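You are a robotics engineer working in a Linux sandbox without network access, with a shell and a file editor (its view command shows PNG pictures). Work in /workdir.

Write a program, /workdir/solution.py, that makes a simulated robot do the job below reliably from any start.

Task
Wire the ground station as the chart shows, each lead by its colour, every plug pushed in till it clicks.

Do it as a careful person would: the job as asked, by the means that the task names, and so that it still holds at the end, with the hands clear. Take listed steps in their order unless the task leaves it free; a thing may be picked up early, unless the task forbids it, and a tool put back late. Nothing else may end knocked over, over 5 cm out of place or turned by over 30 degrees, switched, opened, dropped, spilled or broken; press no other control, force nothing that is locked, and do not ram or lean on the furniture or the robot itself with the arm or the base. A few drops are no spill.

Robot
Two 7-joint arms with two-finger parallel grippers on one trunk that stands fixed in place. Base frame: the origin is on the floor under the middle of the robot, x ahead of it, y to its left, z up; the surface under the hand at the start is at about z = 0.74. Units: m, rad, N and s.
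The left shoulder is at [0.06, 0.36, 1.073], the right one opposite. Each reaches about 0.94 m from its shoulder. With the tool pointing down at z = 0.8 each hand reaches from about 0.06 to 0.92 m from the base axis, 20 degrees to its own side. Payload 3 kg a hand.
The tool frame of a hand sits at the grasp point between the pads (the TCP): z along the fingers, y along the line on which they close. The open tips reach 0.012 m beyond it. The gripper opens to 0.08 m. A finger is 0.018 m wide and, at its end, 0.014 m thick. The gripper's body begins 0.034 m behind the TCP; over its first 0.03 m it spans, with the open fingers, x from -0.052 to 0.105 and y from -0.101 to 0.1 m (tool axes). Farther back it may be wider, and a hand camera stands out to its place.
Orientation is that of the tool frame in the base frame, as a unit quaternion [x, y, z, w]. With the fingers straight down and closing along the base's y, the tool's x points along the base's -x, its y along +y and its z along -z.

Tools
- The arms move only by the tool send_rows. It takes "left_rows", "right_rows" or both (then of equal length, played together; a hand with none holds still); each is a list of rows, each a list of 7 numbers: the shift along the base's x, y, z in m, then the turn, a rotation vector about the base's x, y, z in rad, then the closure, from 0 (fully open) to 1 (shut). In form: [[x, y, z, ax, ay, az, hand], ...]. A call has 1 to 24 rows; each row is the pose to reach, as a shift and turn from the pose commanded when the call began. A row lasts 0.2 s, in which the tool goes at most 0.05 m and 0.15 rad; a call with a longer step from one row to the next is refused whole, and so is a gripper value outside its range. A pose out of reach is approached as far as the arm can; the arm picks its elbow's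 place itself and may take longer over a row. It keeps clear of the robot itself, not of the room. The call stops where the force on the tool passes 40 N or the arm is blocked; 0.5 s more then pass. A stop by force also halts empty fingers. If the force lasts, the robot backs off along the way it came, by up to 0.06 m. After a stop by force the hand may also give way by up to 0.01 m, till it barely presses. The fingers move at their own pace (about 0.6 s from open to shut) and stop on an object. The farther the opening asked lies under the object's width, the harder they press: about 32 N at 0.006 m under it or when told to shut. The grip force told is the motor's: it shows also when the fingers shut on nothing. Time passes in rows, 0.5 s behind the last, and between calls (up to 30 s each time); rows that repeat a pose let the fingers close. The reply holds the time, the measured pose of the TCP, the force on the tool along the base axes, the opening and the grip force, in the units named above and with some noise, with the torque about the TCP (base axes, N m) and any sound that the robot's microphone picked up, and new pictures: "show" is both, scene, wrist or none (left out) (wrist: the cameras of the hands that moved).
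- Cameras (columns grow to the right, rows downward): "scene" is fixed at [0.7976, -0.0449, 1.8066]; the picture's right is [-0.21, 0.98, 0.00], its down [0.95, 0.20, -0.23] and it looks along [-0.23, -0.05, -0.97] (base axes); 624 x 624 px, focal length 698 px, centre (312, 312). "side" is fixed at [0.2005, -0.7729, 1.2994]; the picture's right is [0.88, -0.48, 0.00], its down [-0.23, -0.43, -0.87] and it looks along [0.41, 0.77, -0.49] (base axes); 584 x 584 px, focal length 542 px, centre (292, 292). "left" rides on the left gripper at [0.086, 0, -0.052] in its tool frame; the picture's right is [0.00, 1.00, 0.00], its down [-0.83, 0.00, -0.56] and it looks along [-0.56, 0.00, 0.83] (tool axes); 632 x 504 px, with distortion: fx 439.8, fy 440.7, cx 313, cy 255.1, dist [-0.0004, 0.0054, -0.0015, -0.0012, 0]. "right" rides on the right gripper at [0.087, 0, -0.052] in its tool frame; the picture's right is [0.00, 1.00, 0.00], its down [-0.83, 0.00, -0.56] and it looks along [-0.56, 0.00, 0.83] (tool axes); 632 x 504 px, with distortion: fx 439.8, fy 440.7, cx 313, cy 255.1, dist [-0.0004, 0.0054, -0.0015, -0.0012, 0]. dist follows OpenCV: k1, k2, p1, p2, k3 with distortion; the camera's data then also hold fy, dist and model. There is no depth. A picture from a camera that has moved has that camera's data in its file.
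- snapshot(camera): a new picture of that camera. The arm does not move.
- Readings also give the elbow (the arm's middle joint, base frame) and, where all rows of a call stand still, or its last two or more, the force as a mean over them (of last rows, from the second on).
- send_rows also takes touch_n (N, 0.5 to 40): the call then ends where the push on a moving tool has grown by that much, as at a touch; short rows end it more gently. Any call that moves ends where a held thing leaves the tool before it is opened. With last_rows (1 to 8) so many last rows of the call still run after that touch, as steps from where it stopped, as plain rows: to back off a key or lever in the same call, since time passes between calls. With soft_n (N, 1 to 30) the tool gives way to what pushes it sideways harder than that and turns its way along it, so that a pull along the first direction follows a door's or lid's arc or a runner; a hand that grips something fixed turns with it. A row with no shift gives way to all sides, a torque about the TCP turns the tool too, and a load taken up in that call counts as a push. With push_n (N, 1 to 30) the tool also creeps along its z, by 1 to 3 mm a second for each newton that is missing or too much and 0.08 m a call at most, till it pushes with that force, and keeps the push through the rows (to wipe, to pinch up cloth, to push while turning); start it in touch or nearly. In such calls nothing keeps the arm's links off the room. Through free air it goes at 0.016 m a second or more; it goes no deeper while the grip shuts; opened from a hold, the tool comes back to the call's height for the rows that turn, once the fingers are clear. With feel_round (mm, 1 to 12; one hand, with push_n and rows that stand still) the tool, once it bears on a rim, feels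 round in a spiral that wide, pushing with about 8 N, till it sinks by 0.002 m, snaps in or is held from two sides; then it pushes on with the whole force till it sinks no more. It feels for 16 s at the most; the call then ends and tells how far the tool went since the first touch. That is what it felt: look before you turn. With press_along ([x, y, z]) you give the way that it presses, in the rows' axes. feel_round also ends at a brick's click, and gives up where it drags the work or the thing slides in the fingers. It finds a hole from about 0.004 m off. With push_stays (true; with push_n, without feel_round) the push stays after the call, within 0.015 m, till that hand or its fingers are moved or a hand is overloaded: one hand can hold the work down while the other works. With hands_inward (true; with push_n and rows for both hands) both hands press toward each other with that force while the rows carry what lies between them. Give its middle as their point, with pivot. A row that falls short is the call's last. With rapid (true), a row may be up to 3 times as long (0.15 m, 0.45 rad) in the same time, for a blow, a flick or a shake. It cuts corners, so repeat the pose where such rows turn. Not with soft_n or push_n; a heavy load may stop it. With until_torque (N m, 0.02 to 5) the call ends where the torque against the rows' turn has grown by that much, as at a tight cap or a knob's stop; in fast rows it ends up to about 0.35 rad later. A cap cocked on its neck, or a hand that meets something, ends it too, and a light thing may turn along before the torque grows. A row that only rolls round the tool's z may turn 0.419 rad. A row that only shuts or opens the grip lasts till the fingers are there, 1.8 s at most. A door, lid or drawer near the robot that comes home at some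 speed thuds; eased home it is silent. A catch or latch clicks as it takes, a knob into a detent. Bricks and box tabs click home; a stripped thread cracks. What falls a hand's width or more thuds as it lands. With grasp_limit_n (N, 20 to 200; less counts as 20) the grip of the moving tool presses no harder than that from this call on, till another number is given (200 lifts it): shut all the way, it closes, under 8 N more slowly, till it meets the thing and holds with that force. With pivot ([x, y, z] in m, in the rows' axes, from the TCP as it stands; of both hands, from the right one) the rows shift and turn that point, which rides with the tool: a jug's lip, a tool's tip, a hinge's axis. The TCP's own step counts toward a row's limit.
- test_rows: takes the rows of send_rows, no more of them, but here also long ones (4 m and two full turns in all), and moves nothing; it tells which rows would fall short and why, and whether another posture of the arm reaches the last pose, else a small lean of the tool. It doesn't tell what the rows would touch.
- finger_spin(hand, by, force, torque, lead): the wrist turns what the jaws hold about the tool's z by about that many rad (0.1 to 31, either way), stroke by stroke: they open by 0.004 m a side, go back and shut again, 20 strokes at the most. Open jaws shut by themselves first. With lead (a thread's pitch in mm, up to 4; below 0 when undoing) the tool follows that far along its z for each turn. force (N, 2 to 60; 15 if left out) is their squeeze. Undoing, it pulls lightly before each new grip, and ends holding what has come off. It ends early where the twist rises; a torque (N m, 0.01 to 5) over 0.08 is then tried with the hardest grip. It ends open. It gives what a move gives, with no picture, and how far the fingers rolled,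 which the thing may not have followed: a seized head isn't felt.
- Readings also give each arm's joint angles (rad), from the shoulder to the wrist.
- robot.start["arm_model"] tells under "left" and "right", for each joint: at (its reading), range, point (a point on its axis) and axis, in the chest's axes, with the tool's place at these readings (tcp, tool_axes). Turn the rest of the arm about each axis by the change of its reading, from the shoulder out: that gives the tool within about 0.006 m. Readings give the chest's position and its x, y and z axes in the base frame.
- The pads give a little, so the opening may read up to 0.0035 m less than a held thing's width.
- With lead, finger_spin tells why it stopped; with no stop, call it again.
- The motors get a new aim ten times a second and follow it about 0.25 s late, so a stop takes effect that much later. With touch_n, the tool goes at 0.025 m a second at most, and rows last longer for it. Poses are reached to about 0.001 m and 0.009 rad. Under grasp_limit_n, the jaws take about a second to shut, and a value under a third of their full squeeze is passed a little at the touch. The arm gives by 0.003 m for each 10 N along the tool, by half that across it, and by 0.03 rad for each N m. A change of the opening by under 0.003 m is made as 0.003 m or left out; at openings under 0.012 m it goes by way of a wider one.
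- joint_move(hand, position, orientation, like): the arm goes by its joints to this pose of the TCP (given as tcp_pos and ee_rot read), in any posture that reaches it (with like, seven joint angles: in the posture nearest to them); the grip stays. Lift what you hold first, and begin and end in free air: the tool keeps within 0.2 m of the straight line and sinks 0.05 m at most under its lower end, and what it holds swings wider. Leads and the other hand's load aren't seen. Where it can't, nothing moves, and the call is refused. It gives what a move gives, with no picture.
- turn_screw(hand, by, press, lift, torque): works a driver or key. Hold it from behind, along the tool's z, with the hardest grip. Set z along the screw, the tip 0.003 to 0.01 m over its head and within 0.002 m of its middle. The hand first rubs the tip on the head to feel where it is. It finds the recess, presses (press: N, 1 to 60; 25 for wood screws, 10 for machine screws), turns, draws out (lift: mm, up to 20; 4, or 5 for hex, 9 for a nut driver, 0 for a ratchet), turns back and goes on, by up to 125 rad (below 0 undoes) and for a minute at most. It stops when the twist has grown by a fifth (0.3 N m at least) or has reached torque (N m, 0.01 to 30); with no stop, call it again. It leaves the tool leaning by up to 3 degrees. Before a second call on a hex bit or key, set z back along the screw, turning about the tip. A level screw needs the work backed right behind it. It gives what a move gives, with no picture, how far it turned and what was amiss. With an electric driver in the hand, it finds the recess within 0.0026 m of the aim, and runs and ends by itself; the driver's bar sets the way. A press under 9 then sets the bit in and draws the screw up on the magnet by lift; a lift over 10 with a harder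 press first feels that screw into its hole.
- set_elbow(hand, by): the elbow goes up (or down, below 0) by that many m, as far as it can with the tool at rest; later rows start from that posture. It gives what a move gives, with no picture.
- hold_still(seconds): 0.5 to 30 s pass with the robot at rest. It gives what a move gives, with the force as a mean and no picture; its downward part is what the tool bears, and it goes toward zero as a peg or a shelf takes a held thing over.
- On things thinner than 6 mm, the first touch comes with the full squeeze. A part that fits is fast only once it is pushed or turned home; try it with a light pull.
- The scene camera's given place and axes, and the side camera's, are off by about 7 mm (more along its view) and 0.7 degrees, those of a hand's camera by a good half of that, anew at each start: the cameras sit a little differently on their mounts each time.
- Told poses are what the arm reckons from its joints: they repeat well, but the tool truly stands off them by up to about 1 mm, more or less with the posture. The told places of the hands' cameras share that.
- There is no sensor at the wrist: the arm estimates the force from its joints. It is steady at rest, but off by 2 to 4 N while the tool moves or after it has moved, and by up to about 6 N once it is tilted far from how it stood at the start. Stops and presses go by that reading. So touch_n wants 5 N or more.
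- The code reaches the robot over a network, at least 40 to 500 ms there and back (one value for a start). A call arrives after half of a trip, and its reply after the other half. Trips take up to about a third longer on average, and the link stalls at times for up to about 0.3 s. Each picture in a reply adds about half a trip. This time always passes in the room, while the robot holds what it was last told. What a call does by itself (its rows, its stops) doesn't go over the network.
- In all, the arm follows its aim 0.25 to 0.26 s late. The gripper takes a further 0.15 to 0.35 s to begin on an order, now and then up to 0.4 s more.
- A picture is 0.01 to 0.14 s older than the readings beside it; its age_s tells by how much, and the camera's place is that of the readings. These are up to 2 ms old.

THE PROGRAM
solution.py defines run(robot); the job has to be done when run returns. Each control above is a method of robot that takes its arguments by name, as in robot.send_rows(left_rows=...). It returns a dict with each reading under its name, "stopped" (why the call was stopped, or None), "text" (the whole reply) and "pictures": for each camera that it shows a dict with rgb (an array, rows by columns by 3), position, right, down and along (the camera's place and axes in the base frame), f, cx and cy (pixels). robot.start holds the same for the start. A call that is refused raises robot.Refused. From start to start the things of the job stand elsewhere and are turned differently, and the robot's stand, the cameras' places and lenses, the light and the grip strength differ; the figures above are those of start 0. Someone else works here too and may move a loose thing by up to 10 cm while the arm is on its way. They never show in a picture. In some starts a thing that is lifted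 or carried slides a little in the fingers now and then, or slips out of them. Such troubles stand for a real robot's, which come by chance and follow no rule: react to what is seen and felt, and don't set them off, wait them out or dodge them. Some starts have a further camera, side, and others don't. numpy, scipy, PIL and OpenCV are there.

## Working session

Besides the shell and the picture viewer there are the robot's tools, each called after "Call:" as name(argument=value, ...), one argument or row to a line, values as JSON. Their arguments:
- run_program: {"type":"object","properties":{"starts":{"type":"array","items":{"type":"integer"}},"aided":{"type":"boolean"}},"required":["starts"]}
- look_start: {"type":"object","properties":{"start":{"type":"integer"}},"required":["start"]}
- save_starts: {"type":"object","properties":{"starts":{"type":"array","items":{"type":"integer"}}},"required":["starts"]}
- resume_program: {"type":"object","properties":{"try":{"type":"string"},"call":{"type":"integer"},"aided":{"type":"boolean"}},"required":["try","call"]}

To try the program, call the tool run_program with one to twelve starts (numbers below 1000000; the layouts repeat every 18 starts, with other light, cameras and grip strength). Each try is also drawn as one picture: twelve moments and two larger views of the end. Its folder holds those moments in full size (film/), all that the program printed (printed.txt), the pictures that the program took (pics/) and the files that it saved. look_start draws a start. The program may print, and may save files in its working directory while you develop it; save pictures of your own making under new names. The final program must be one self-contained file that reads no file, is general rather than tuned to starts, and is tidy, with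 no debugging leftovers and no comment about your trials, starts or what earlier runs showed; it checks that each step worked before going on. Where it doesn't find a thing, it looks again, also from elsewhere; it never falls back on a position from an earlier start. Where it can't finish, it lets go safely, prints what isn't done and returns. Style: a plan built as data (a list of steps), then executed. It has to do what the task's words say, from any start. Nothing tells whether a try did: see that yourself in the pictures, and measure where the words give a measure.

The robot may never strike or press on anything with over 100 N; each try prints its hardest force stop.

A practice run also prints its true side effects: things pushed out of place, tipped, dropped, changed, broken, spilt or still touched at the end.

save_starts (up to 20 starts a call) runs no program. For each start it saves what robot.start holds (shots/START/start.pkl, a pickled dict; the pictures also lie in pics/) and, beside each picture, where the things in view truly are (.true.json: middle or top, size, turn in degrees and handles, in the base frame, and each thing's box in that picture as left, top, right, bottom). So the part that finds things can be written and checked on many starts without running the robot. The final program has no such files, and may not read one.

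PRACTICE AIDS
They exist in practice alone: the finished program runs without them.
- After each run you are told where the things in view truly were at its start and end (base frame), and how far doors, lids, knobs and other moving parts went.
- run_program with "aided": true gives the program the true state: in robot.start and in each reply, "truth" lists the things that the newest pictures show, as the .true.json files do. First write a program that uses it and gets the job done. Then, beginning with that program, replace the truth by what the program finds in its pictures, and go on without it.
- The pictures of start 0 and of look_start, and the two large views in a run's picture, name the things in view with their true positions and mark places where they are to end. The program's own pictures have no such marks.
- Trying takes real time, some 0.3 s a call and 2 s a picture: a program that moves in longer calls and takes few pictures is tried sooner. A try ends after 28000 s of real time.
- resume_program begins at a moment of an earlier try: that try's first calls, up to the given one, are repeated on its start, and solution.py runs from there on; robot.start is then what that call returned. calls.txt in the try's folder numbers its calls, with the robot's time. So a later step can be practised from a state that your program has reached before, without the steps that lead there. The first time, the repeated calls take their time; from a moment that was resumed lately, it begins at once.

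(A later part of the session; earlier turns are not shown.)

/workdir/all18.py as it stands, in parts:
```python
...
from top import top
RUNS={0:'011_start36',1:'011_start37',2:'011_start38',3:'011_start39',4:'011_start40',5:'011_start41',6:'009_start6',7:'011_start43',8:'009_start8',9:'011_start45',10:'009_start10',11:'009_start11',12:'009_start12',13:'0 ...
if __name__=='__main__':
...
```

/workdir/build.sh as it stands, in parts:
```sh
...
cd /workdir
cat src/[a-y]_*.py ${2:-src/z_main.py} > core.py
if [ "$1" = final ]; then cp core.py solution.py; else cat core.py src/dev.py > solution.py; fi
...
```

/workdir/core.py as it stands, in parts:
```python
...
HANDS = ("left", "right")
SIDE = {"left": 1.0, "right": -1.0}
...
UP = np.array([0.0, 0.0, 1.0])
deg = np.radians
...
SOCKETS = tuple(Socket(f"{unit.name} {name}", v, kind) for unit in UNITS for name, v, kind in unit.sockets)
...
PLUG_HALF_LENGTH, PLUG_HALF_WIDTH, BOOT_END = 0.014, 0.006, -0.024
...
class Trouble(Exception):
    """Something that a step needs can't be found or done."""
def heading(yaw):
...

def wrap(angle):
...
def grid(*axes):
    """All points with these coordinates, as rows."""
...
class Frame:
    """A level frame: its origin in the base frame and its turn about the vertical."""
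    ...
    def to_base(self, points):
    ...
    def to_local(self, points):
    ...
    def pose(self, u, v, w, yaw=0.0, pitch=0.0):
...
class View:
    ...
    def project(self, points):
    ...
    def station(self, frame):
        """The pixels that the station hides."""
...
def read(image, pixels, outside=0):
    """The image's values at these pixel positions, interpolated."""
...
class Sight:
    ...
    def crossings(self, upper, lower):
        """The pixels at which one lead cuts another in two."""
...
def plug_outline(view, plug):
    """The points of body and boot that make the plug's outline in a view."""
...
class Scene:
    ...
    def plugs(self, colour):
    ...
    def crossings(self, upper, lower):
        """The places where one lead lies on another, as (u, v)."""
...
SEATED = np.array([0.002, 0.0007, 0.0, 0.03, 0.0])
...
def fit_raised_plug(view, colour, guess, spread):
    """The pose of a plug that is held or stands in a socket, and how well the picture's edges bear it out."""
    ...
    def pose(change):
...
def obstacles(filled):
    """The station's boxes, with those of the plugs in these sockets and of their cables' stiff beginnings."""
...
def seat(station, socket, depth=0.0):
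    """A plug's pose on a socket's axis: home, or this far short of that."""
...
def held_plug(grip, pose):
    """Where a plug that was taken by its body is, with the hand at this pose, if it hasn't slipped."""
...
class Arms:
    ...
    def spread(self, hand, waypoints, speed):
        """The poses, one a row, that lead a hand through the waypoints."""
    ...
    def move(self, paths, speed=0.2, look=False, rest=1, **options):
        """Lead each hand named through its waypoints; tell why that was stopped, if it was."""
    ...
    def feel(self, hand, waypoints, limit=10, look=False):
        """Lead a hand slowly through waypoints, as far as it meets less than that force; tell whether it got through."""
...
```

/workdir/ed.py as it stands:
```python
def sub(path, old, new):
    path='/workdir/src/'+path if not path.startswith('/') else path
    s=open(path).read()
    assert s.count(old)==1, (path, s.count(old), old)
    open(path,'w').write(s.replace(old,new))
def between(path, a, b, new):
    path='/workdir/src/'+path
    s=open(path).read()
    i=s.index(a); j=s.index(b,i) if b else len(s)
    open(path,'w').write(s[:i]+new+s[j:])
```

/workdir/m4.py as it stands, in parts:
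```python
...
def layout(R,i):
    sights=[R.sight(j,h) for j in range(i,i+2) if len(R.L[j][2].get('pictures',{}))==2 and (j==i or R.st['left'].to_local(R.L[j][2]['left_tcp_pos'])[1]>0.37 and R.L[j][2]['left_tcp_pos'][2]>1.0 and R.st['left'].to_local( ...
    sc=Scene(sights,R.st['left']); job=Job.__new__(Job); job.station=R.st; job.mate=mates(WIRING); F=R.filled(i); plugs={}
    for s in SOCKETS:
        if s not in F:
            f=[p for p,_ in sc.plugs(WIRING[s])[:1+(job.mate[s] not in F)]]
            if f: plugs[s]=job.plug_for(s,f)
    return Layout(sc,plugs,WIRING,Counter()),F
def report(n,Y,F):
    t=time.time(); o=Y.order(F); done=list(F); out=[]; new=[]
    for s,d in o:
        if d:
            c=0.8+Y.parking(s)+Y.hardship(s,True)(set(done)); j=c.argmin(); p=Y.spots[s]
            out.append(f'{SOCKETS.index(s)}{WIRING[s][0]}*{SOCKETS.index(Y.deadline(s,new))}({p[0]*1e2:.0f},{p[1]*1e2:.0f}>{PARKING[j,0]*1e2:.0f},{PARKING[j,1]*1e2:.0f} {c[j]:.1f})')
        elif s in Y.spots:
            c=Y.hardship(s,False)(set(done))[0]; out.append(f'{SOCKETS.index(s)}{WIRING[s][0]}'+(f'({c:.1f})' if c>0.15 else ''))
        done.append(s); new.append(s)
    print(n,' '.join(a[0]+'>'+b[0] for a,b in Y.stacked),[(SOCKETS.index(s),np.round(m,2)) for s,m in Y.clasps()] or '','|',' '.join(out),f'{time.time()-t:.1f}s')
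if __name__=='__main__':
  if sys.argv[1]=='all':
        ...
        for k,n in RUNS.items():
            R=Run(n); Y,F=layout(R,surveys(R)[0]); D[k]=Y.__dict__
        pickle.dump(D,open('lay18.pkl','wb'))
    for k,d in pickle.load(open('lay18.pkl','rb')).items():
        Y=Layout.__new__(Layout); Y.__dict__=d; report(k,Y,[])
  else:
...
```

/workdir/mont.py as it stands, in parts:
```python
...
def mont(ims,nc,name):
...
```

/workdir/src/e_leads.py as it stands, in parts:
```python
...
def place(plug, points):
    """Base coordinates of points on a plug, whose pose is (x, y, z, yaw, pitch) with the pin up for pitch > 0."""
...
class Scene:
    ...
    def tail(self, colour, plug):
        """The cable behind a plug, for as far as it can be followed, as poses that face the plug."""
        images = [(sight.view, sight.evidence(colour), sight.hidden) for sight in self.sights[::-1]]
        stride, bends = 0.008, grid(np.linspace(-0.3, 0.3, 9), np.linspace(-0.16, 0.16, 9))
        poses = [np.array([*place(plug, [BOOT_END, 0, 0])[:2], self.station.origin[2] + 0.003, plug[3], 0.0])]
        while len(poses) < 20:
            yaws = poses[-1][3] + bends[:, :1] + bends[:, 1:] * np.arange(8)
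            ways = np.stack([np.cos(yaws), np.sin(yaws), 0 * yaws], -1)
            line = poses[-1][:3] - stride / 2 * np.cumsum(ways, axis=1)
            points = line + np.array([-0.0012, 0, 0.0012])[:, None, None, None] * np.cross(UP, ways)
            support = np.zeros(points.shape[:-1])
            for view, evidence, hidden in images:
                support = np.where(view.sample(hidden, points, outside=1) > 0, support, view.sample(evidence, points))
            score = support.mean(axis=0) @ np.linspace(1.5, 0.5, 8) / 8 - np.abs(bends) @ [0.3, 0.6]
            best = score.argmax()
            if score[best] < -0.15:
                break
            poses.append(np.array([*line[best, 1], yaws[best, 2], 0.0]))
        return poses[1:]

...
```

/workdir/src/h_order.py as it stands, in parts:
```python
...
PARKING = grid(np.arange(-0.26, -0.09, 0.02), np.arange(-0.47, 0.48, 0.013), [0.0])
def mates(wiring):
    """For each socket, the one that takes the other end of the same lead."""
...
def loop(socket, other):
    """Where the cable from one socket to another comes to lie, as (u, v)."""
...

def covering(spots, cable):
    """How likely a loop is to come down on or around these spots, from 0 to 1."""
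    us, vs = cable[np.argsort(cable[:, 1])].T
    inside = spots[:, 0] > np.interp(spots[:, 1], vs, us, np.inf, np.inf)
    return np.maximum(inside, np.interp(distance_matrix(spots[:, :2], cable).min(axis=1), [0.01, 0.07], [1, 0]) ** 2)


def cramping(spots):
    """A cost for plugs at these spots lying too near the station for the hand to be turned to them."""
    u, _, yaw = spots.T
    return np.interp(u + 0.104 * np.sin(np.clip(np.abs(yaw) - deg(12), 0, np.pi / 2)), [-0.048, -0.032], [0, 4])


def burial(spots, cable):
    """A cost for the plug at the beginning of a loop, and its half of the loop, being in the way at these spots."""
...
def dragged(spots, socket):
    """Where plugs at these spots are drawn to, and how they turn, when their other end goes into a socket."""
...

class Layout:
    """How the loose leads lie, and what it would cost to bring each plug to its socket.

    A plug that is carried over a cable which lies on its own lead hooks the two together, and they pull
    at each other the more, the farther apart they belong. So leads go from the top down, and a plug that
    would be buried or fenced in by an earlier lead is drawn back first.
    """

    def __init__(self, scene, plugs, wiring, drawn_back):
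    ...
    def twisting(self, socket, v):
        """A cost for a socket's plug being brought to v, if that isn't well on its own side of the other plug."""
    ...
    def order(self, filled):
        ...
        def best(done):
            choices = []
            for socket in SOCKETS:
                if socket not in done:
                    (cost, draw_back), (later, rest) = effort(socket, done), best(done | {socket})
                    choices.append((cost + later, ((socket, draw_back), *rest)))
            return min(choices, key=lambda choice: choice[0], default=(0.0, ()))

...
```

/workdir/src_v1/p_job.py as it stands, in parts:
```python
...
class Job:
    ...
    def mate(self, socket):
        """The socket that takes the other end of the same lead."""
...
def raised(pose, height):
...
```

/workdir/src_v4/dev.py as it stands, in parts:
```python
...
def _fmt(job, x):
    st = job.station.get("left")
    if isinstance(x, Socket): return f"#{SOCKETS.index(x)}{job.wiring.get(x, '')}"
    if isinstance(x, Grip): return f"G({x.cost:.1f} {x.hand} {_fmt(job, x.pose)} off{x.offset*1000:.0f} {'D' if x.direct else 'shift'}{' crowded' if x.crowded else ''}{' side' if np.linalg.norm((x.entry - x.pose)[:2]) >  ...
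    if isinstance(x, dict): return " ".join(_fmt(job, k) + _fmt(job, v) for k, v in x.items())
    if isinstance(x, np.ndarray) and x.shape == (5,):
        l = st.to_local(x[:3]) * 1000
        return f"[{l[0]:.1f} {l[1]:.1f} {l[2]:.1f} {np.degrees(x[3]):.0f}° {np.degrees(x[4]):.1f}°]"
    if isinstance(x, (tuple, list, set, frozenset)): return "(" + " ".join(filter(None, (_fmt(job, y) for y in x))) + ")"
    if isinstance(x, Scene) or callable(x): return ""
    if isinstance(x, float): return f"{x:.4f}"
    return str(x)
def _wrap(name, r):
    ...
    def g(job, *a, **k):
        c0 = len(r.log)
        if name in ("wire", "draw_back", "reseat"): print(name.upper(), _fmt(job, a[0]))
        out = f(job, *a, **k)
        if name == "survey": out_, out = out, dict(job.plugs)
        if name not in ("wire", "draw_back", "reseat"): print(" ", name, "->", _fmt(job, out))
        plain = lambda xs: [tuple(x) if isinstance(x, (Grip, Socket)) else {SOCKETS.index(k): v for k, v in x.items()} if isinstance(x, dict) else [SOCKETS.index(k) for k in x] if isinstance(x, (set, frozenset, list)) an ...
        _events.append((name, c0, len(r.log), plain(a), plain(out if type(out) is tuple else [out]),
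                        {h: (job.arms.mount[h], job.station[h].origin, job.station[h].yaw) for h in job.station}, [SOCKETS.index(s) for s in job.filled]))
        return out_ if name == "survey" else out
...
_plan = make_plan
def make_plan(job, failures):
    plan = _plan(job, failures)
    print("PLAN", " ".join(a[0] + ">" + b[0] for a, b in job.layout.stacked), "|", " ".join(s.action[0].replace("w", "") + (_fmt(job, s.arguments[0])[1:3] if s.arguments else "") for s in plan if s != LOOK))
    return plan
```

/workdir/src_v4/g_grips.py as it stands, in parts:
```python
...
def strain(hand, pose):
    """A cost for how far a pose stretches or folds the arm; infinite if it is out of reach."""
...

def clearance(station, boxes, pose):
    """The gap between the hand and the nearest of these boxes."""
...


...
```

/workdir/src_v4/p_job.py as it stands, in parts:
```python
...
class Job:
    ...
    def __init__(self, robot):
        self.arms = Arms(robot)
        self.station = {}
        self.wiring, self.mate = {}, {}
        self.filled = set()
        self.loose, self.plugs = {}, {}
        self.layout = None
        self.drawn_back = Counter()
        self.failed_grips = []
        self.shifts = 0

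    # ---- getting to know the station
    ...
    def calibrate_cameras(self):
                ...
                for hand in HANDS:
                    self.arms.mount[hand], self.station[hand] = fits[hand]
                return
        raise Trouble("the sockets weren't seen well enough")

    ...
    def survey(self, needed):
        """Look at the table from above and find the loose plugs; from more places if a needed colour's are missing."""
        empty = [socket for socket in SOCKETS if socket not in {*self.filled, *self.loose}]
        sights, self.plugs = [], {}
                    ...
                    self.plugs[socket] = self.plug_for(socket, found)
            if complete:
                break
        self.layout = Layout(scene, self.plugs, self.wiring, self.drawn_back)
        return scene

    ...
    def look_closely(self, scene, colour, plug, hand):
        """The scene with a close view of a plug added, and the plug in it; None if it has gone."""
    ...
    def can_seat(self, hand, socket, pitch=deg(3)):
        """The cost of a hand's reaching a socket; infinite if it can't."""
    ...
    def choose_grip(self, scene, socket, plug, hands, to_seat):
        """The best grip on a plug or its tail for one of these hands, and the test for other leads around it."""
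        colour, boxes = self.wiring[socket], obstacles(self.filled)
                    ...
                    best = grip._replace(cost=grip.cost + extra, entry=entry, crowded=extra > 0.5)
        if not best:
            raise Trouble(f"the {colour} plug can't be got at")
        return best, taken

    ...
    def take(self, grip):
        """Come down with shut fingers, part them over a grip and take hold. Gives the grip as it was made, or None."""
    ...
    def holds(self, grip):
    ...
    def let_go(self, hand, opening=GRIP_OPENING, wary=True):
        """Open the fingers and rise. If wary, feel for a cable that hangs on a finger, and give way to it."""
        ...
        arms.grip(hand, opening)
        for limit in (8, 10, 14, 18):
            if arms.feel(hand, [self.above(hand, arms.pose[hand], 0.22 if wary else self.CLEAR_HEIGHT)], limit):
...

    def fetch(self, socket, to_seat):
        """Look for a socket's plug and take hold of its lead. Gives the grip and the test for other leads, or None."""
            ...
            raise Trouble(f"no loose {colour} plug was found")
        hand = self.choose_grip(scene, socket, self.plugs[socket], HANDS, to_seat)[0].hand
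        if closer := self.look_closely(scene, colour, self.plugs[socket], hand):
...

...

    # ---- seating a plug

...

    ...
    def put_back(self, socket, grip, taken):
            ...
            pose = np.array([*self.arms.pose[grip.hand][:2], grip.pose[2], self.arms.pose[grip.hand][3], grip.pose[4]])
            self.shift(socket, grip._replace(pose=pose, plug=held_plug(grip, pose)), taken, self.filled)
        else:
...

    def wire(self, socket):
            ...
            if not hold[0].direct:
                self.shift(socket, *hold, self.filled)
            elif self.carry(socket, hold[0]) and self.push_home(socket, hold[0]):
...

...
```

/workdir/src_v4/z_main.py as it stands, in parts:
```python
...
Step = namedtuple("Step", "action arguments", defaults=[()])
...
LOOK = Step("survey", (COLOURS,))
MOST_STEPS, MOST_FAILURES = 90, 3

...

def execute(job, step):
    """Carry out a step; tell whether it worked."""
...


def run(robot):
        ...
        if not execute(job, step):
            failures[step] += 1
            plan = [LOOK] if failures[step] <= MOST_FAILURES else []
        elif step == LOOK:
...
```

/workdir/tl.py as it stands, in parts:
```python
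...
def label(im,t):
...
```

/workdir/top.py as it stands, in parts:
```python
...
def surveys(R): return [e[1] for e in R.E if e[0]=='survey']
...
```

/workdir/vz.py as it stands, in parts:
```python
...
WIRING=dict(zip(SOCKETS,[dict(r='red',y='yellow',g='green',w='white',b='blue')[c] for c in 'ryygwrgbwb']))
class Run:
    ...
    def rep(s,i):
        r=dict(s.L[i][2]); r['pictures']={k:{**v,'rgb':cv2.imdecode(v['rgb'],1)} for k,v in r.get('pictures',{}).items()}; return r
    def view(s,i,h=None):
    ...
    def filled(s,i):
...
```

View /workdir/v/w.png

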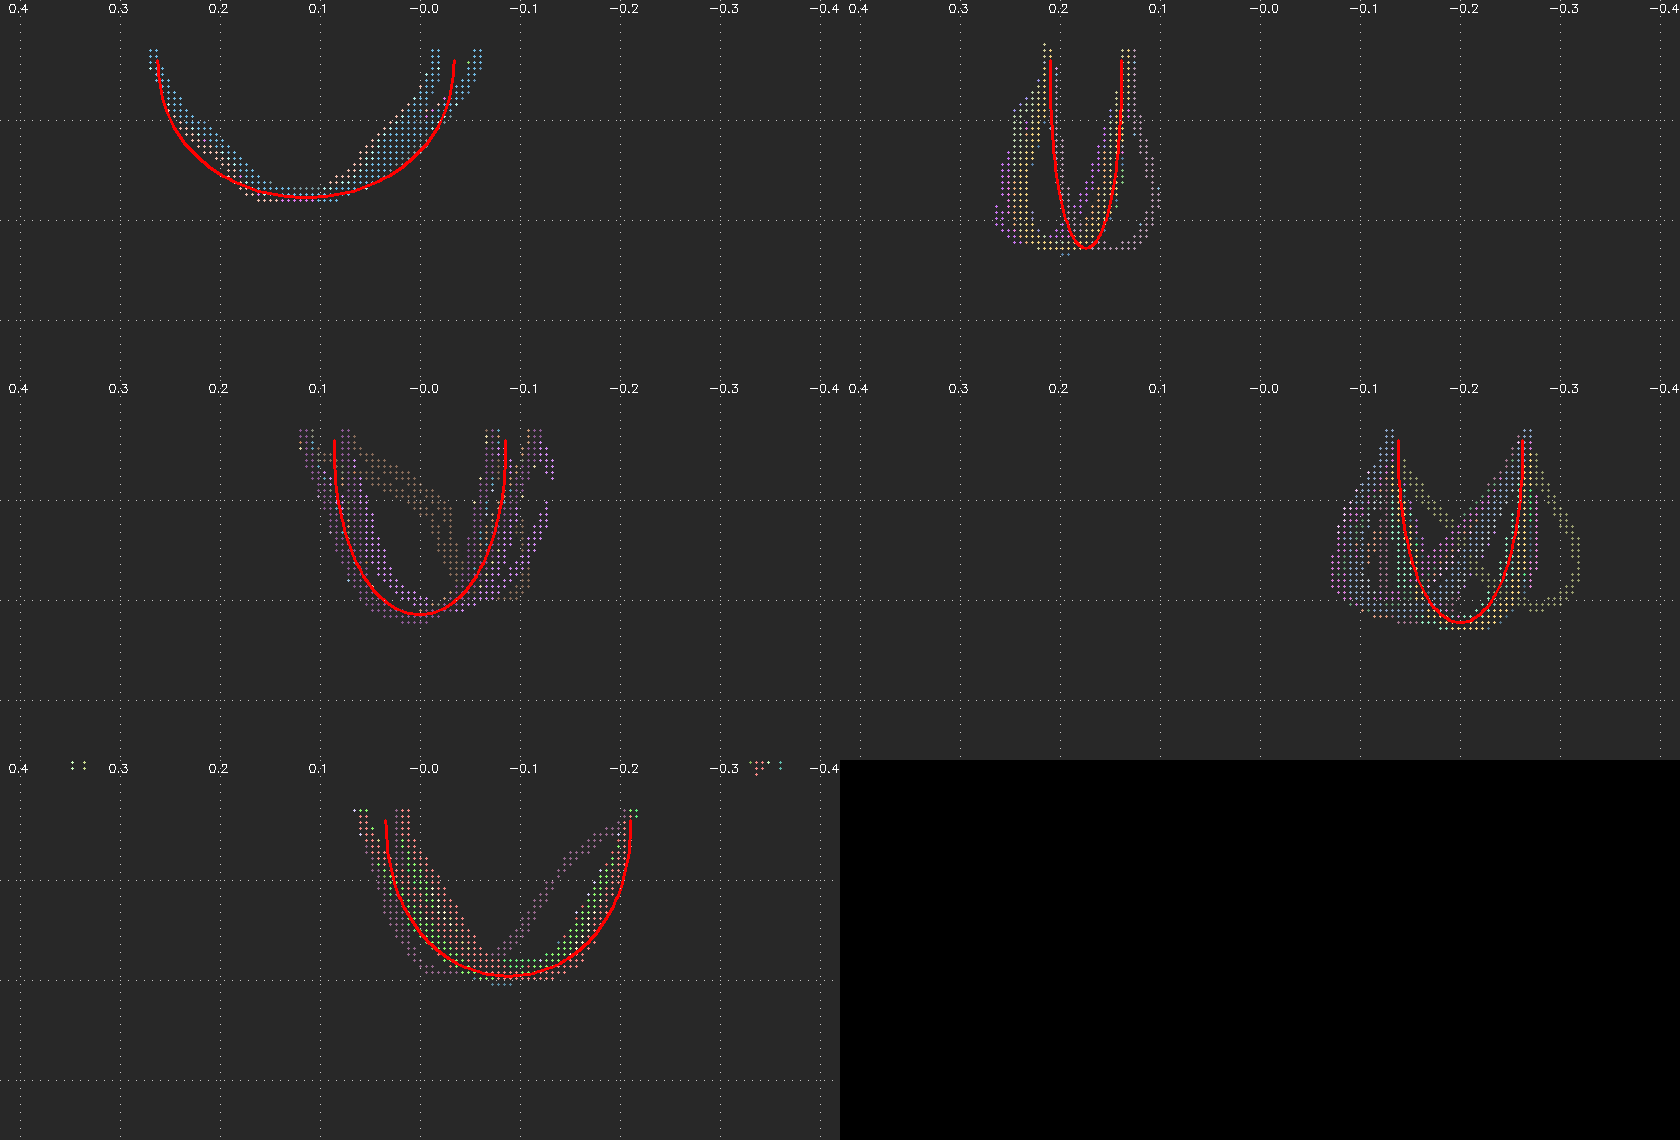

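```bash
cd /workdir; python3 - <<'E'
from ed import *
between('h_order.py','def covering(spots, cable)','def cramping','''def covering(spots, cable):
    """How likely a loop, which may swing to either side, is to come down on or around these spots."""
    us, vs = cable[np.argsort(cable[:, 1])].T
    inside = spots[:, 0] > np.interp(spots[:, 1], vs, us, np.inf, np.inf)
    gaps = distance_matrix(spots[:, :2] * [1, 0.33], cable * [1, 0.33]).min(axis=1)
    return np.maximum(inside, np.interp(gaps, [0.01, 0.036], [1, 0]) ** 2)


''')
between('h_order.py','class Layout:',None,'''def twisting(lead):
    """A cost for a plug lying only this far on its own side of the plug at the other end."""
    return np.clip(3 - 55 * lead, 0, 3)


def closeness(goal):
    """A cost for each parking spot's distance from a goal."""
    return 20 * np.linalg.norm(PARKING[:, :2] - goal, axis=1)


class Layout:
    """How the loose leads lie, and what it would cost to bring each plug to its socket.

    A plug that is carried over a cable which lies on its own lead hooks the two together, and they pull
    at each other the more, the farther apart they belong. So leads go from the top down, and a plug that
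    would be buried or fenced in by an earlier lead is laid aside first.

    A plug's costs are arrays over its places: first where it lies, then each parking spot.
    """

    def __init__(self, scene, plugs, wiring):
        self.wiring, self.mate = wiring, mates(wiring)
        self.spots = {socket: np.array([*scene.station.to_local(plug[:3])[:2], wrap(plug[3] - scene.station.yaw)])
                      for socket, plug in plugs.items()}
        self.courses = {colour: scene.course(colour) for colour in {wiring[socket] for socket in plugs}}
        self.stacked = {pair: places for pair in itertools.permutations(self.courses, 2)
                        if (places := scene.crossings(*pair))}
        self.hindrance = functools.cache(self.hindrance)

    def places(self, socket):
        return np.vstack([self.spots[socket], PARKING])

    def in_the_way(self, colour, starts, ends):
        """Whether a lead lies on the straight ways between these points."""
        ways = starts + np.linspace(0.1, 1, 40)[:, None, None] * (ends - starts)
        return cKDTree(self.courses[colour]).query(ways)[0].min(axis=0) < 0.007

    def own_half(self, socket):
        """Points on the half of a lead that ends in a socket's plug."""
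        course = self.courses[self.wiring[socket]]
        ends = [self.spots[end][:2] for end in (socket, self.mate[socket]) if end in self.spots]
        return np.vstack([ends[0], course[distance_matrix(course, ends).argmin(axis=1) == 0]])

    def apart(self, socket, other):
        """Whether two sockets' leads belong side by side, with neither reaching across the other."""
        spans = np.sort([[end.v, self.mate[end].v] for end in (socket, other)])
        return spans[:, 0].max() > spans[:, 1].min()

    def hooking(self, socket, end):
        """A cost for a socket's lead being hooked to the cable that comes out of another socket."""
        low, high = sorted([socket.v, self.mate[socket].v])
        return 0.8 + 25 * max(low - end.v, end.v - high, 0) + 4 * self.apart(socket, end)

    def hindrance(self, socket, end):
        """What the cable for the socket `end` adds to the cost of wiring a socket.

        The first is for while it lies loose, the second for once it is in, and the third for once it is in
        and the socket's plug has been dragged along by its other end.
        """
        colour, upper, cable = self.wiring[socket], self.wiring[end], loop(end, self.mate[end])
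        places, lying, tangle = self.places(socket), 0.0, 0.0
        vs = places[:, 1]
        if (upper, colour) in self.stacked:
            hooked = self.in_the_way(upper, places[:, :2], np.array([-0.06, socket.v]))
            lying = 0.4 + hooked * (1 + min(self.hooking(socket, leg) for leg in (end, self.mate[end])) / 2)
        if upper != colour:
            under = np.append(covering(self.own_half(socket), cable).max(), covering(PARKING, cable))
            tangle = self.hooking(socket, end) * under * ((vs - end.v) * (socket.v - end.v) < 0)
        if end in self.spots and self.apart(socket, end):
            beyond = vs - self.spots[end][1]
            tangle[1:] += 2 * ((beyond * (vs - end.v) < 0) | (beyond * beyond[0] < 0))[1:]
        return lying, tangle + burial(places, cable), tangle + burial(dragged(places, self.mate[socket]), cable)

    def hardship(self, socket, filled):
        """The cost of wiring a socket when these are filled."""
        places, drawn = self.places(socket), self.mate[socket] in filled
        return (cramping(dragged(places, self.mate[socket]) if drawn else places)
                + sum(self.hindrance(socket, end)[(end in filled) * (1 + drawn)] for end in SOCKETS))

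    def parking(self, socket):
        """The cost of bringing a socket's plug to each parking spot."""
        colour, spot = self.wiring[socket], self.spots[socket][:2]
        cost = 5 * np.linalg.norm(PARKING[:, :2] - spot, axis=1) + 25 * np.maximum(-0.22 - PARKING[:, 0], 0)
        for other, course in self.courses.items():
            if other != colour:
                cost += 2.5 * np.exp(-(cKDTree(course).query(PARKING[:, :2])[0] / 0.025) ** 2)
                if (other, colour) in self.stacked or (colour, other) not in self.stacked:
                    cost += (4 if (other, colour) in self.stacked else 2) * self.in_the_way(other, spot, PARKING[:, :2])
        return cost

    def order(self, filled, moving):
        """The leads in the best order, each as its empty sockets in order and the spots to lay its plugs aside at.

        `moving` gives for each socket a further cost of laying its plug aside at each parking spot.
        """
        moving = {socket: np.append(0, moving[socket] + self.parking(socket)) for socket in self.spots}

        def effort(sockets, done):
            found = [socket for socket in sockets if socket in self.spots]
            costs = [moving[socket] + self.hardship(socket, done.union(sockets[:sockets.index(socket)]))
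                     for socket in found]
            table = costs[0] if found else np.zeros(1)
            if len(found) == 2:
                side, (first, second) = np.sign(found[0].v - found[1].v), (self.places(end)[:, 1] for end in found)
                table = (table[:, None] + twisting(side * (first[:, None] - second))
                         + costs[1] + twisting(side * (found[0].v - second)))
            chosen = zip(found, np.unravel_index(table.argmin(), table.shape))
            return (table.min() + 0.2 * (len(sockets) - len(found)) * (len(SOCKETS) - len(done)),
                    {socket: tuple(PARKING[index - 1, :2]) for socket, index in chosen if index})

        @functools.cache
        def best(done):
            empty = [socket for socket in SOCKETS if socket not in done]
            begun = [(socket,) for socket in empty if self.mate[socket] in done]
            choices = []
            for sockets in begun or [(socket, self.mate[socket]) for socket in empty]:
                (cost, goals), (later, rest) = effort(sockets, done), best(done.union(sockets))
                choices.append((cost + later, ((sockets, goals), *rest)))
            return min(choices, key=lambda choice: choice[0], default=(0.0, ()))

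        return best(frozenset(filled))[1]

    def stages(self, filled, moving):
        """The same order, each lead with the plugs that have to be laid aside by then, and where."""
        stages = []
        for sockets, goals in self.order(filled, moving):
            stages.append((sockets, []))
            due = next((moves for ends, moves in stages for socket, end in itertools.product(goals, ends)
                        if self.hindrance(socket, end)[1][0] > 0.3), stages[-1][1])
            # The plug that moves away from the other goes first.
            due += sorted(goals.items(), key=lambda move: ((self.spots[move[0]][1] - move[1][1])
                                                           * (move[0].v - self.mate[move[0]].v)))
        return stages

    def clasps(self):
        """Plugs that unhook two leads which belong apart, each with the place between the other's plugs to lay it."""
        for (upper, lower), places in self.stacked.items():
            own, others = ([end for end in self.spots if self.wiring[end] == colour] for colour in (upper, lower))
            # Of the two, the one that lies on top nearest to the plugs can be lifted off the other.
            foremost = max(u for u, _ in places) > max(u for u, _ in self.stacked.get((lower, upper), [(np.inf, 0)]))
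            if foremost and len(others) == 2 and self.apart(own[0], others[0]):
                middle = np.mean([self.spots[end][:2] for end in others], axis=0)
                yield min(own, key=lambda end: np.linalg.norm(self.spots[end][:2] - middle)), tuple(middle)
''')
sub('g_grips.py','def clearance(station','''def parking_strain(station, hand):
    """The strain of taking a plug that lies at each parking spot."""
    return np.array([strain(hand, station.pose(u, v, 0.015, 0, deg(3))) for u, v, _ in PARKING])


def clearance(station''')
E
./build.sh dev; python3 - <<'E'
import re
s=open('/workdir/m4.py').read()
s=s.replace("Layout(sc,plugs,WIRING,Counter()),F","Layout(sc,plugs,WIRING),F,R.st")
a=s.index('def report'); b=s.index("if __name__")
s=s[:a]+'''def report(n,Y,F,st):
    t=time.time(); reach=0.8+np.minimum(*[parking_strain(st[h],h) for h in HANDS]); out=[]; done=set(F)
    for ss,moves in Y.stages(F,{s:reach for s in SOCKETS}):
        for s,g in moves:
            p=Y.spots[s]; out.append(f'd{SOCKETS.index(s)}{WIRING[s][0]}({p[0]*1e2:.0f},{p[1]*1e2:.0f}>{g[0]*1e2:.0f},{g[1]*1e2:.0f})')
        out+=[f'{SOCKETS.index(s)}{WIRING[s][0].upper()}' for s in ss]
    print(n,' '.join(a[0]+'>'+b[0] for a,b in Y.stacked),[(SOCKETS.index(s),np.round(m,2)) for s,m in Y.clasps()] or '','|',' '.join(out),f'{time.time()-t:.1f}s')
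'''+s[b:]
s=s.replace("Y,F=layout(R,surveys(R)[0]); D[k]=Y.__dict__","Y,F,st=layout(R,surveys(R)[0]); del Y.hindrance; D[k]=Y.__dict__,st").replace("for k,d in pickle","for k,(d,st) in pickle").replace("report(k,Y,[])","Y.hindrance=functools.cache(Y.hindrance); report(k,Y,[],st)")
open('/workdir/m4.py','w').write(s)
E
rm lay18.pkl; python3 m4.py all
```

```text
0 b>w g>w  | d5r(-3,15>-10,9) d0r(-4,24>-10,27) 1Y 2Y d6g(-11,-33>-16,-42) d3g(-15,-24>-16,-35) d4w(-14,-14>-18,-13) 9B 7B 5R 0R 3G 6G 4W 8W 0.9s
1 r>y w>b  | d9b(-3,-15>-12,-24) d6g(-3,-38>-16,-43) d3g(-3,-29>-10,-37) 4W 8W 9B 7B d0r(-9,30>-10,30) 5R 0R d1y(-4,17>-10,15) 1Y 2Y 3G 6G 1.0s
2 y>b w>g  | d7b(-3,8>-10,8) d0r(-5,32>-14,38) d5r(-10,24>-10,31) 1Y 2Y d8w(-4,-18>-10,-20) d4w(-3,-9>-10,-8) d6g(-12,-26>-18,-40) d3g(-16,-18>-20,-34) 9B 7B 4W 8W 3G 6G 5R 0R 1.0s
3   | 1Y 2Y d7b(-7,3>-20,2) d6g(-6,-35>-16,-43) d3g(-11,-28>-12,-37) 4W 8W 9B 7B 3G 6G d0r(-7,36>-14,36) 5R 0R 1.0s
4   | d7b(-4,5>-10,4) d9b(-4,-5>-10,-3) d6g(-7,-33>-16,-43) d3g(-6,-24>-10,-37) 9B 7B d1y(-7,18>-10,18) d0r(-1,43>-14,43) d5r(3,35>-10,35) 1Y 2Y 4W 8W 3G 6G 5R 0R 1.0s
5 y>b y>r  | d1y(-2,17>-10,19) d9b(-6,1>-10,-3) d7b(-4,9>-12,4) d0r(-9,36>-14,40) d5r(-5,28>-10,34) 1Y 2Y d6g(-17,-34>-18,-39) d3g(-20,-26>-22,-33) 9B 7B 4W 8W 3G 6G 5R 0R 1.0s
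6   | 4W 8W d6g(5,-44>-16,-44) d3g(4,-35>-10,-38) 9B 7B d0r(-3,35>-14,35) 5R 0R d1y(-5,19>-10,18) 1Y 2Y 3G 6G 1.1s
7 g>w  | d7b(-4,7>-10,6) d6g(-6,-24>-16,-39) d3g(-11,-16>-22,-33) d4w(-9,-11>-22,-12) 9B 7B 2Y 1Y 3G 6G 4W 8W d0r(-6,36>-12,32) 5R 0R 1.0s
8 g>w  | d9b(-7,1>-10,-0) d6g(-22,-25>-22,-39) d3g(-19,-16>-22,-33) d4w(-9,-15>-20,-12) d8w(-11,-24>-10,-21) 9B 7B d2y(-3,15>-10,17) 2Y 1Y 3G 6G 4W 8W d0r(-4,37>-14,38) 5R 0R 1.1s
9 b>w w>b  | d2y(-8,15>-10,15) d0r(-0,36>-14,38) d5r(-5,28>-10,31) 2Y 1Y d7b(-11,3>-18,2) 8W 4W d3g(-10,-30>-22,-33) 9B 7B 3G 6G 5R 0R 1.2s
10 g>w  | d7b(-5,3>-10,2) d6g(-16,-31>-20,-43) d3g(-20,-25>-14,-37) d4w(-9,-16>-22,-12) d8w(-5,-24>-10,-21) 9B 7B 1Y 2Y 3G 6G 4W 8W 5R 0R 1.0s
11 r>y y>r g>w  | 1Y 2Y d9b(-6,-12>-10,-12) d6g(-5,-41>-16,-43) d3g(-4,-32>-10,-37) d4w(-4,-20>-10,-20) d8w(-3,-29>-22,-26) 9B 7B 3G 6G 4W 8W d0r(-12,37>-14,36) 5R 0R 1.2s
12 b>w w>b  | d9b(-6,-15>-22,-16) d2y(-3,10>-10,10) d6g(-7,-33>-16,-40) d3g(-12,-26>-20,-34) 4W 8W 9B 7B d5r(-2,30>-10,30) d0r(-8,37>-14,38) 5R 0R 1Y 2Y 3G 6G 1.1s
13 y>b  | 1Y 2Y d4w(-3,-13>-10,-8) d8w(-8,-21>-10,-20) d3g(-15,-28>-22,-31) 9B 7B 4W 8W 3G 6G d0r(-6,39>-14,39) 5R 0R 1.0s
14   | d4w(-6,-20>-10,-9) d8w(-4,-29>-10,-21) d6g(-5,-37>-16,-43) d3g(-10,-30>-12,-37) 9B 7B 1Y 2Y 4W 8W 3G 6G 5R 0R 0.9s
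15 w>b  | d7b(-8,4>-18,9) d6g(-12,-33>-16,-39) d3g(-16,-25>-22,-33) 8W 4W 9B 7B 1Y 2Y 3G 6G d0r(4,42>-14,43) d5r(8,35>-10,35) 5R 0R 1.0s
16   | d7b(-7,5>-20,6) d6g(-5,-35>-16,-43) d3g(-5,-26>-10,-37) 4W 8W 9B 7B 1Y 2Y 3G 6G d0r(-6,41>-14,41) 5R 0R 1.0s
17 b>y b>w r>y y>b [(2, array([-0.12, -0.05]))] | d4w(-5,-13>-10,-5) d6g(-8,-37>-16,-43) d3g(-8,-28>-10,-37) 9B 7B 4W 8W d0r(-8,32>-12,32) d5r(-3,25>-10,26) 5R 0R 1Y 2Y 3G 6G 1.2s
```

```bash
cd /workdir; python3 - <<'E'
from ed import *
sub('h_order.py','''    def order(self, filled, moving):''','''    def handing_over(self, socket, filled):
        """The cost of each parking spot for a plug that is to be taken anew there and wired next."""
        other = self.mate[socket]
        lead = (PARKING[:, 1] - self.spots[other][1]) * np.sign(socket.v - other.v) if other in self.spots else 1.0
        return self.parking(socket) + self.hardship(socket, filled)[1:] + twisting(lead)

    def order(self, filled, moving):''')
sub('p_job.py','''        self.drawn_back = Counter()
        self.failed_grips = []
        self.shifts = 0
''','''        self.laid_aside = Counter()
        self.failed_grips = []
        self.shifts = self.misses = 0
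''')
sub('p_job.py','''        """Look at the table from above and find the loose plugs; from more places if a needed colour's are missing."""
''','''        """Look at the table from above and find the loose plugs.

        It is looked at from more places while a needed colour's plugs are missing, and after each miss of a plug.
        """
''')
sub('p_job.py','''            if complete:
                break
        self.layout = Layout(scene, self.plugs, self.wiring, self.drawn_back)''','''            if complete and len(sights) > 2 * self.misses:
                break
        self.layout = Layout(scene, self.plugs, self.wiring)''')
sub('p_job.py','''        """The best grip on a plug or its tail for one of these hands, and the test for other leads around it."""''',
'''        """The best grip on a plug or its tail for these hands (or None), and the test for other leads around it."""''')
sub('p_job.py','''        if not best:
            raise Trouble(f"the {colour} plug can't be got at")
''','')
sub('p_job.py','for limit in (8, 10, 14, 18):','for limit in (8, 9, 11, 14):')
between('p_job.py','        hand = self.choose_grip(scene, socket, self.plugs[socket], HANDS','    # ---- seating a plug','''        plug = self.plugs[socket]
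        grip, _ = self.choose_grip(scene, socket, plug, HANDS, to_seat)
        hand = grip.hand if grip else max(HANDS, key=lambda hand: SIDE[hand] * plug[1])
        self.misses += 1
        if not (closer := self.look_closely(scene, colour, plug, hand)):
            return None
        grip, taken = self.choose_grip(closer[0], socket, closer[1], [hand], to_seat)
        if not grip:
            return None
        if not (made := self.take(grip)):
            self.failed_grips.append(grip.pose)
            self.let_go(hand, grip.opening)
            return None
        self.misses = 0
        return made, taken

    # ---- moving a plug to where it can be taken

    def free_spot(self, socket, grip, taken, costs):
        """The hand pose that lays a held plug at a parking spot with room, given a cost for each spot."""
        hand, plug, station, boxes = grip.hand, grip.plug, self.station[grip.hand], obstacles(self.filled)
        # A plug that is held far from its body, or lies under another cable, can only be drawn straight back.
        axis = np.linspace(place(plug, [PLUG_HALF_LENGTH, 0, 0]), [*grip.pose[:2], plug[2]], 60)
        covered = grip.offset > PLUG_HALF_LENGTH and taken(axis + grid([0], [0], [0.002, 0.008, 0.014])[:, None]).any()
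        rigid = grip.offset < 0.06 and not covered
        behind = (axis[-1] - axis[0]) / np.linalg.norm(axis[-1] - axis[0])
        turns = wrap(station.yaw + deg(np.array([-20, 0, 20])) - plug[3]) if rigid else [0.0]
        options = []
        for turn, (spot, cost) in itertools.product(turns, zip(PARKING[:, :2], costs)):
            goal = np.array([*station.to_base([*spot, PLUG_HALF_WIDTH]), plug[3] + turn, 0.0])
            pose = grip.pose + [0, 0, 0, turn, 0]
            pose[:2] = goal[:2] + Frame(np.zeros(3), turn).to_base(grip.pose[:3] - plug[:3])[:2]
            way = goal[:3] - plug[:3]
            cost += strain(hand, pose) + 0.5 * abs(turn) + 60 * max(0.03 - np.linalg.norm(way), 0)
            if not rigid:
                cost += 60 * (abs(way @ np.cross(UP, behind)) + max(0.04 + 0.03 * covered - way @ behind, 0))
            if self.mate[socket] in self.filled:
                anchor = place(seat(station, self.mate[socket]), [BOOT_END, 0, 0])
                cost += 100 * max(np.linalg.norm(place(goal, [BOOT_END, 0, 0]) - anchor) - 0.33, 0)
            options.append((cost, pose, goal))
        best = (np.inf, grip.pose)
        around = grid(np.linspace(-0.03, 0.03, 16), np.linspace(-0.036, 0.036, 25), [-0.002])
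        for cost, pose, goal in sorted(options, key=lambda option: option[0]):
            if cost >= best[0]:
                break
            cost += 30 * taken(place(goal, around)).mean()
            regrip = np.array([*goal[:2], goal[2] + 0.009, wrap(goal[3]), deg(3)])
            if (cost < best[0] and min(clearance(station, boxes, pose), clearance(station, boxes, regrip)) > 0.008
                    and all(clearance(station, boxes, passed) > 0.002
                            for passed in self.arms.spread(hand, self.shift_path(hand, pose), 0.15))):
                best = (cost, pose)
        return best[1]

    def shift_path(self, hand, goal):
        """Waypoints that lift a held lead a little, draw it away from the station and bring it over a goal."""
        start, back = self.arms.pose[hand], -heading(self.station[hand].yaw)
        way = (goal - start)[:3]
        up = raised(start, max(way[2] + 0.018, 0))
        height = max(up[2] - goal[2], min(0.25 * abs(way @ np.cross(UP, back)), 0.05))
        turning = up + [*(max(way @ back, 0) * back), 0, 0]
        return [up, turning, raised(turning, goal[2] + height - up[2]), raised(goal, height)]

    def shift(self, socket, grip, taken, costs):
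        """Draw a held plug out from where it lies, lay it down in the open and let go; tell whether it got there."""
        arms, hand = self.arms, grip.hand
        self.shifts += 1
        goal = self.free_spot(socket, grip, taken, costs)
        arrived = arms.feel(hand, self.shift_path(hand, goal)) and self.holds(grip)
        # It is let go a little over the table, so that no cable gets pinched under it.
        sinking = arms.pose[hand][2] - goal[2] - (0.005 if arrived else 0.018)
        if sinking > 0.002:
            arms.feel(hand, [raised(arms.pose[hand], -sinking)], limit=7)
        self.let_go(hand, grip.opening, wary=bool(self.filled))
        return arrived

    def lay_aside(self, socket, goal):
        """Move a plug to a goal on the table, or as near to it as there is room."""
        self.shifts = 0
        self.laid_aside[socket] += 1
        for _ in range(3):
            if hold := self.fetch(socket, to_seat=False):
                if self.shift(socket, *hold, closeness(goal) + np.minimum(*self.reach.values())):
                    return
                break
        raise Trouble(f"the {self.wiring[socket]} plug couldn't be laid aside")

    def hand_over(self, socket, grip, taken):
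        """Lay a held plug where a hand can take it by its body and bring it to its socket."""
        reach = np.minimum(*[self.reach[hand] + self.can_seat(hand, socket) for hand in HANDS])
        self.shift(socket, grip, taken, self.layout.handing_over(socket, self.filled) + reach)

    def stages(self):
        """The work that is left as the leads last lay: sockets to wire, and plugs to lay aside before them."""
        reach = np.minimum(*self.reach.values())
        moving = {socket: reach + 0.8 + 2 * self.laid_aside[socket] ** 2 for socket in SOCKETS}
        clasps = [(socket, goal) for socket, goal in self.layout.clasps() if self.laid_aside[socket] < 2]
        return [((), clasps), *self.layout.stages({*self.filled, *self.loose}, moving)]

''')
sub('p_job.py','''            self.shift(socket, grip._replace(pose=pose, plug=held_plug(grip, pose)), taken, self.filled)''','''            self.hand_over(socket, grip._replace(pose=pose, plug=held_plug(grip, pose)), taken)''')
sub('p_job.py','''                self.shift(socket, *hold, self.filled)''','''                self.hand_over(socket, *hold)''')
sub('p_job.py','''                    self.arms.mount[hand], self.station[hand] = fits[hand]
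''','''                    self.arms.mount[hand], self.station[hand] = fits[hand]
                    self.reach[hand] = parking_strain(self.station[hand], hand)
''')
sub('p_job.py','self.station = {}\n','self.station, self.reach = {}, {}\n')
sub('e_leads.py','while len(poses) < 20:','while len(poses) < 26:')
between('z_main.py','def make_plan','def execute','''def make_plan(job, failures):
    """The steps that fill every empty socket, from how the leads last lay, with the looks that check the work."""
    groups = [[Step("reseat", (socket,)) for socket in job.loose]]
    for sockets, moves in job.stages():
        groups += [[Step("lay_aside", move) for move in moves], [Step("wire", (socket,)) for socket in sockets]]
    groups = [[step for step in group if failures[purpose(step)] < MOST_FAILURES] for group in groups]
    return [step for group in groups if group for step in (*group, LOOK)] + [Step("inspect")]


''')
sub('z_main.py','''def make_plan(''','''def purpose(step):
    return step.action, step.arguments[:1]


def make_plan(''')
sub('z_main.py','''            failures[step] += 1
            plan = [LOOK] if failures[step] <= MOST_FAILURES else []''','''            failures[purpose(step)] += 1
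            plan = [LOOK] if failures[purpose(step)] <= MOST_FAILURES else []''')
sub('z_main.py','MOST_STEPS, MOST_FAILURES = 90, 3','MOST_STEPS, MOST_FAILURES = 120, 3')
s=open('/workdir/src/dev.py').read().replace('draw_back','lay_aside').replace('''print(name.upper(), _fmt(job, a[0]))''','''print(name.upper().replace("LAY_ASIDE", "DRAW_BACK"), *[np.round(x, 2) for x in a[1:]], _fmt(job, a[0]))''').replace('''s.action[0].replace("w", "")''','''s.action[0].replace("w", "").replace("l", "d")''').replace('''if isinstance(x, Scene) or callable(x): return ""''','''if isinstance(x, Scene) or callable(x) or isinstance(x, np.ndarray): return ""''')
open('/workdir/src/dev.py','w').write(s)
E
./build.sh dev; grep -n "reseat" -A14 src/p_job.py | head -40
```

```text
369:    def reseat(self, socket):
370-        """Take a plug that stands loose in its socket and push it in anew."""
371-        hand, plug = self.loose.pop(socket)
372-        pose = raised(moved(plug, -0.002), 0.0085) + [0, 0, 0, 0, deg(3) - plug[4]]
373-        grip = Grip(0.0, hand, plug, 0.002, pose, raised(pose, 0.012), GRIP_OPENING, True, False)
374-        self.approach(hand, self.above(hand, pose, 0.14))
375-        if self.take(grip):
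376-            self.arms.feel(hand, [moved(pose, -0.02), self.ready_pose(socket, grip)], limit=25, look=True)
377-            if self.push_home(socket, grip):
378-                return
379-        self.put_back(socket, grip._replace(pose=raised(pose, PLUG_HALF_WIDTH - SOCKET_HEIGHT),
380-                                            plug=raised(plug, PLUG_HALF_WIDTH - SOCKET_HEIGHT)),
381-                      lambda points: np.zeros(len(points)))
382-        raise Trouble(f"the {self.wiring[socket]} plug didn't go back into {socket.name}")
383-
```

```bash
cd /workdir; python3 - <<'E'
from ed import *
between('p_job.py','    def hand_over(self','    def stages(self','''    def hand_over(self, socket, grip, taken, costs):
        """Lay a held plug where a hand can take it by its body and bring it to its socket."""
        reach = np.minimum(*[self.reach[hand] + self.can_seat(hand, socket) for hand in HANDS])
        self.shift(socket, grip, taken, costs + reach)

''')
sub('p_job.py','self.hand_over(socket, *hold)','self.hand_over(socket, *hold, self.layout.handing_over(socket, self.filled))')
sub('p_job.py','''            self.hand_over(socket, grip._replace(pose=pose, plug=held_plug(grip, pose)), taken)''','''            goal = (-0.18, self.station[grip.hand].to_local(pose[:3])[1])
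            self.hand_over(socket, grip._replace(pose=pose, plug=held_plug(grip, pose)), taken, closeness(goal) / 4)''')
E
./build.sh dev; cat > t8.py <<'E'
from vz import *
import glob
ims=[]
for n in ('011_start38','011_start39','011_start36'):
    R=Run(n); e=[e for e in R.E if e[0]=='inspect'][-1]
    idx=[i for i in range(e[1],e[2]) if len(R.L[i][2].get('pictures',{}))==2]
    for i,groups in zip(idx,((SOCKETS[:3], SOCKETS[5:8]), (SOCKETS[3:5], SOCKETS[8:]))):
        for h,g in zip(HANDS,groups):
            v=R.view(i,h)
            for s in g:
                home=seat(R.st[h],s); p,q=fit_raised_plug(v,WIRING[s],home,SEATED)
                c=v.project(home[:3]); z=1.9; M=np.array([[-z,0,95+z*c[0]],[0,-z,95+z*c[1]]])
                im=cv2.warpAffine(v.rgb,M,(190,190),flags=cv2.INTER_CUBIC)
                for qq in v.project(place(home,plug_outline(v,home)))[::2]: cv2.circle(im,tuple(np.round(M@np.r_[qq,1]).astype(int).tolist()),0,(255,0,255),-1)
                ims.append(label(im,f'{SOCKETS.index(s)} {(p-home)[0]*1e3:.1f} {q:.2f}'))
mont(ims,10,'v/w.png')
E
python3 t8.py
```

```text
(no output)
```

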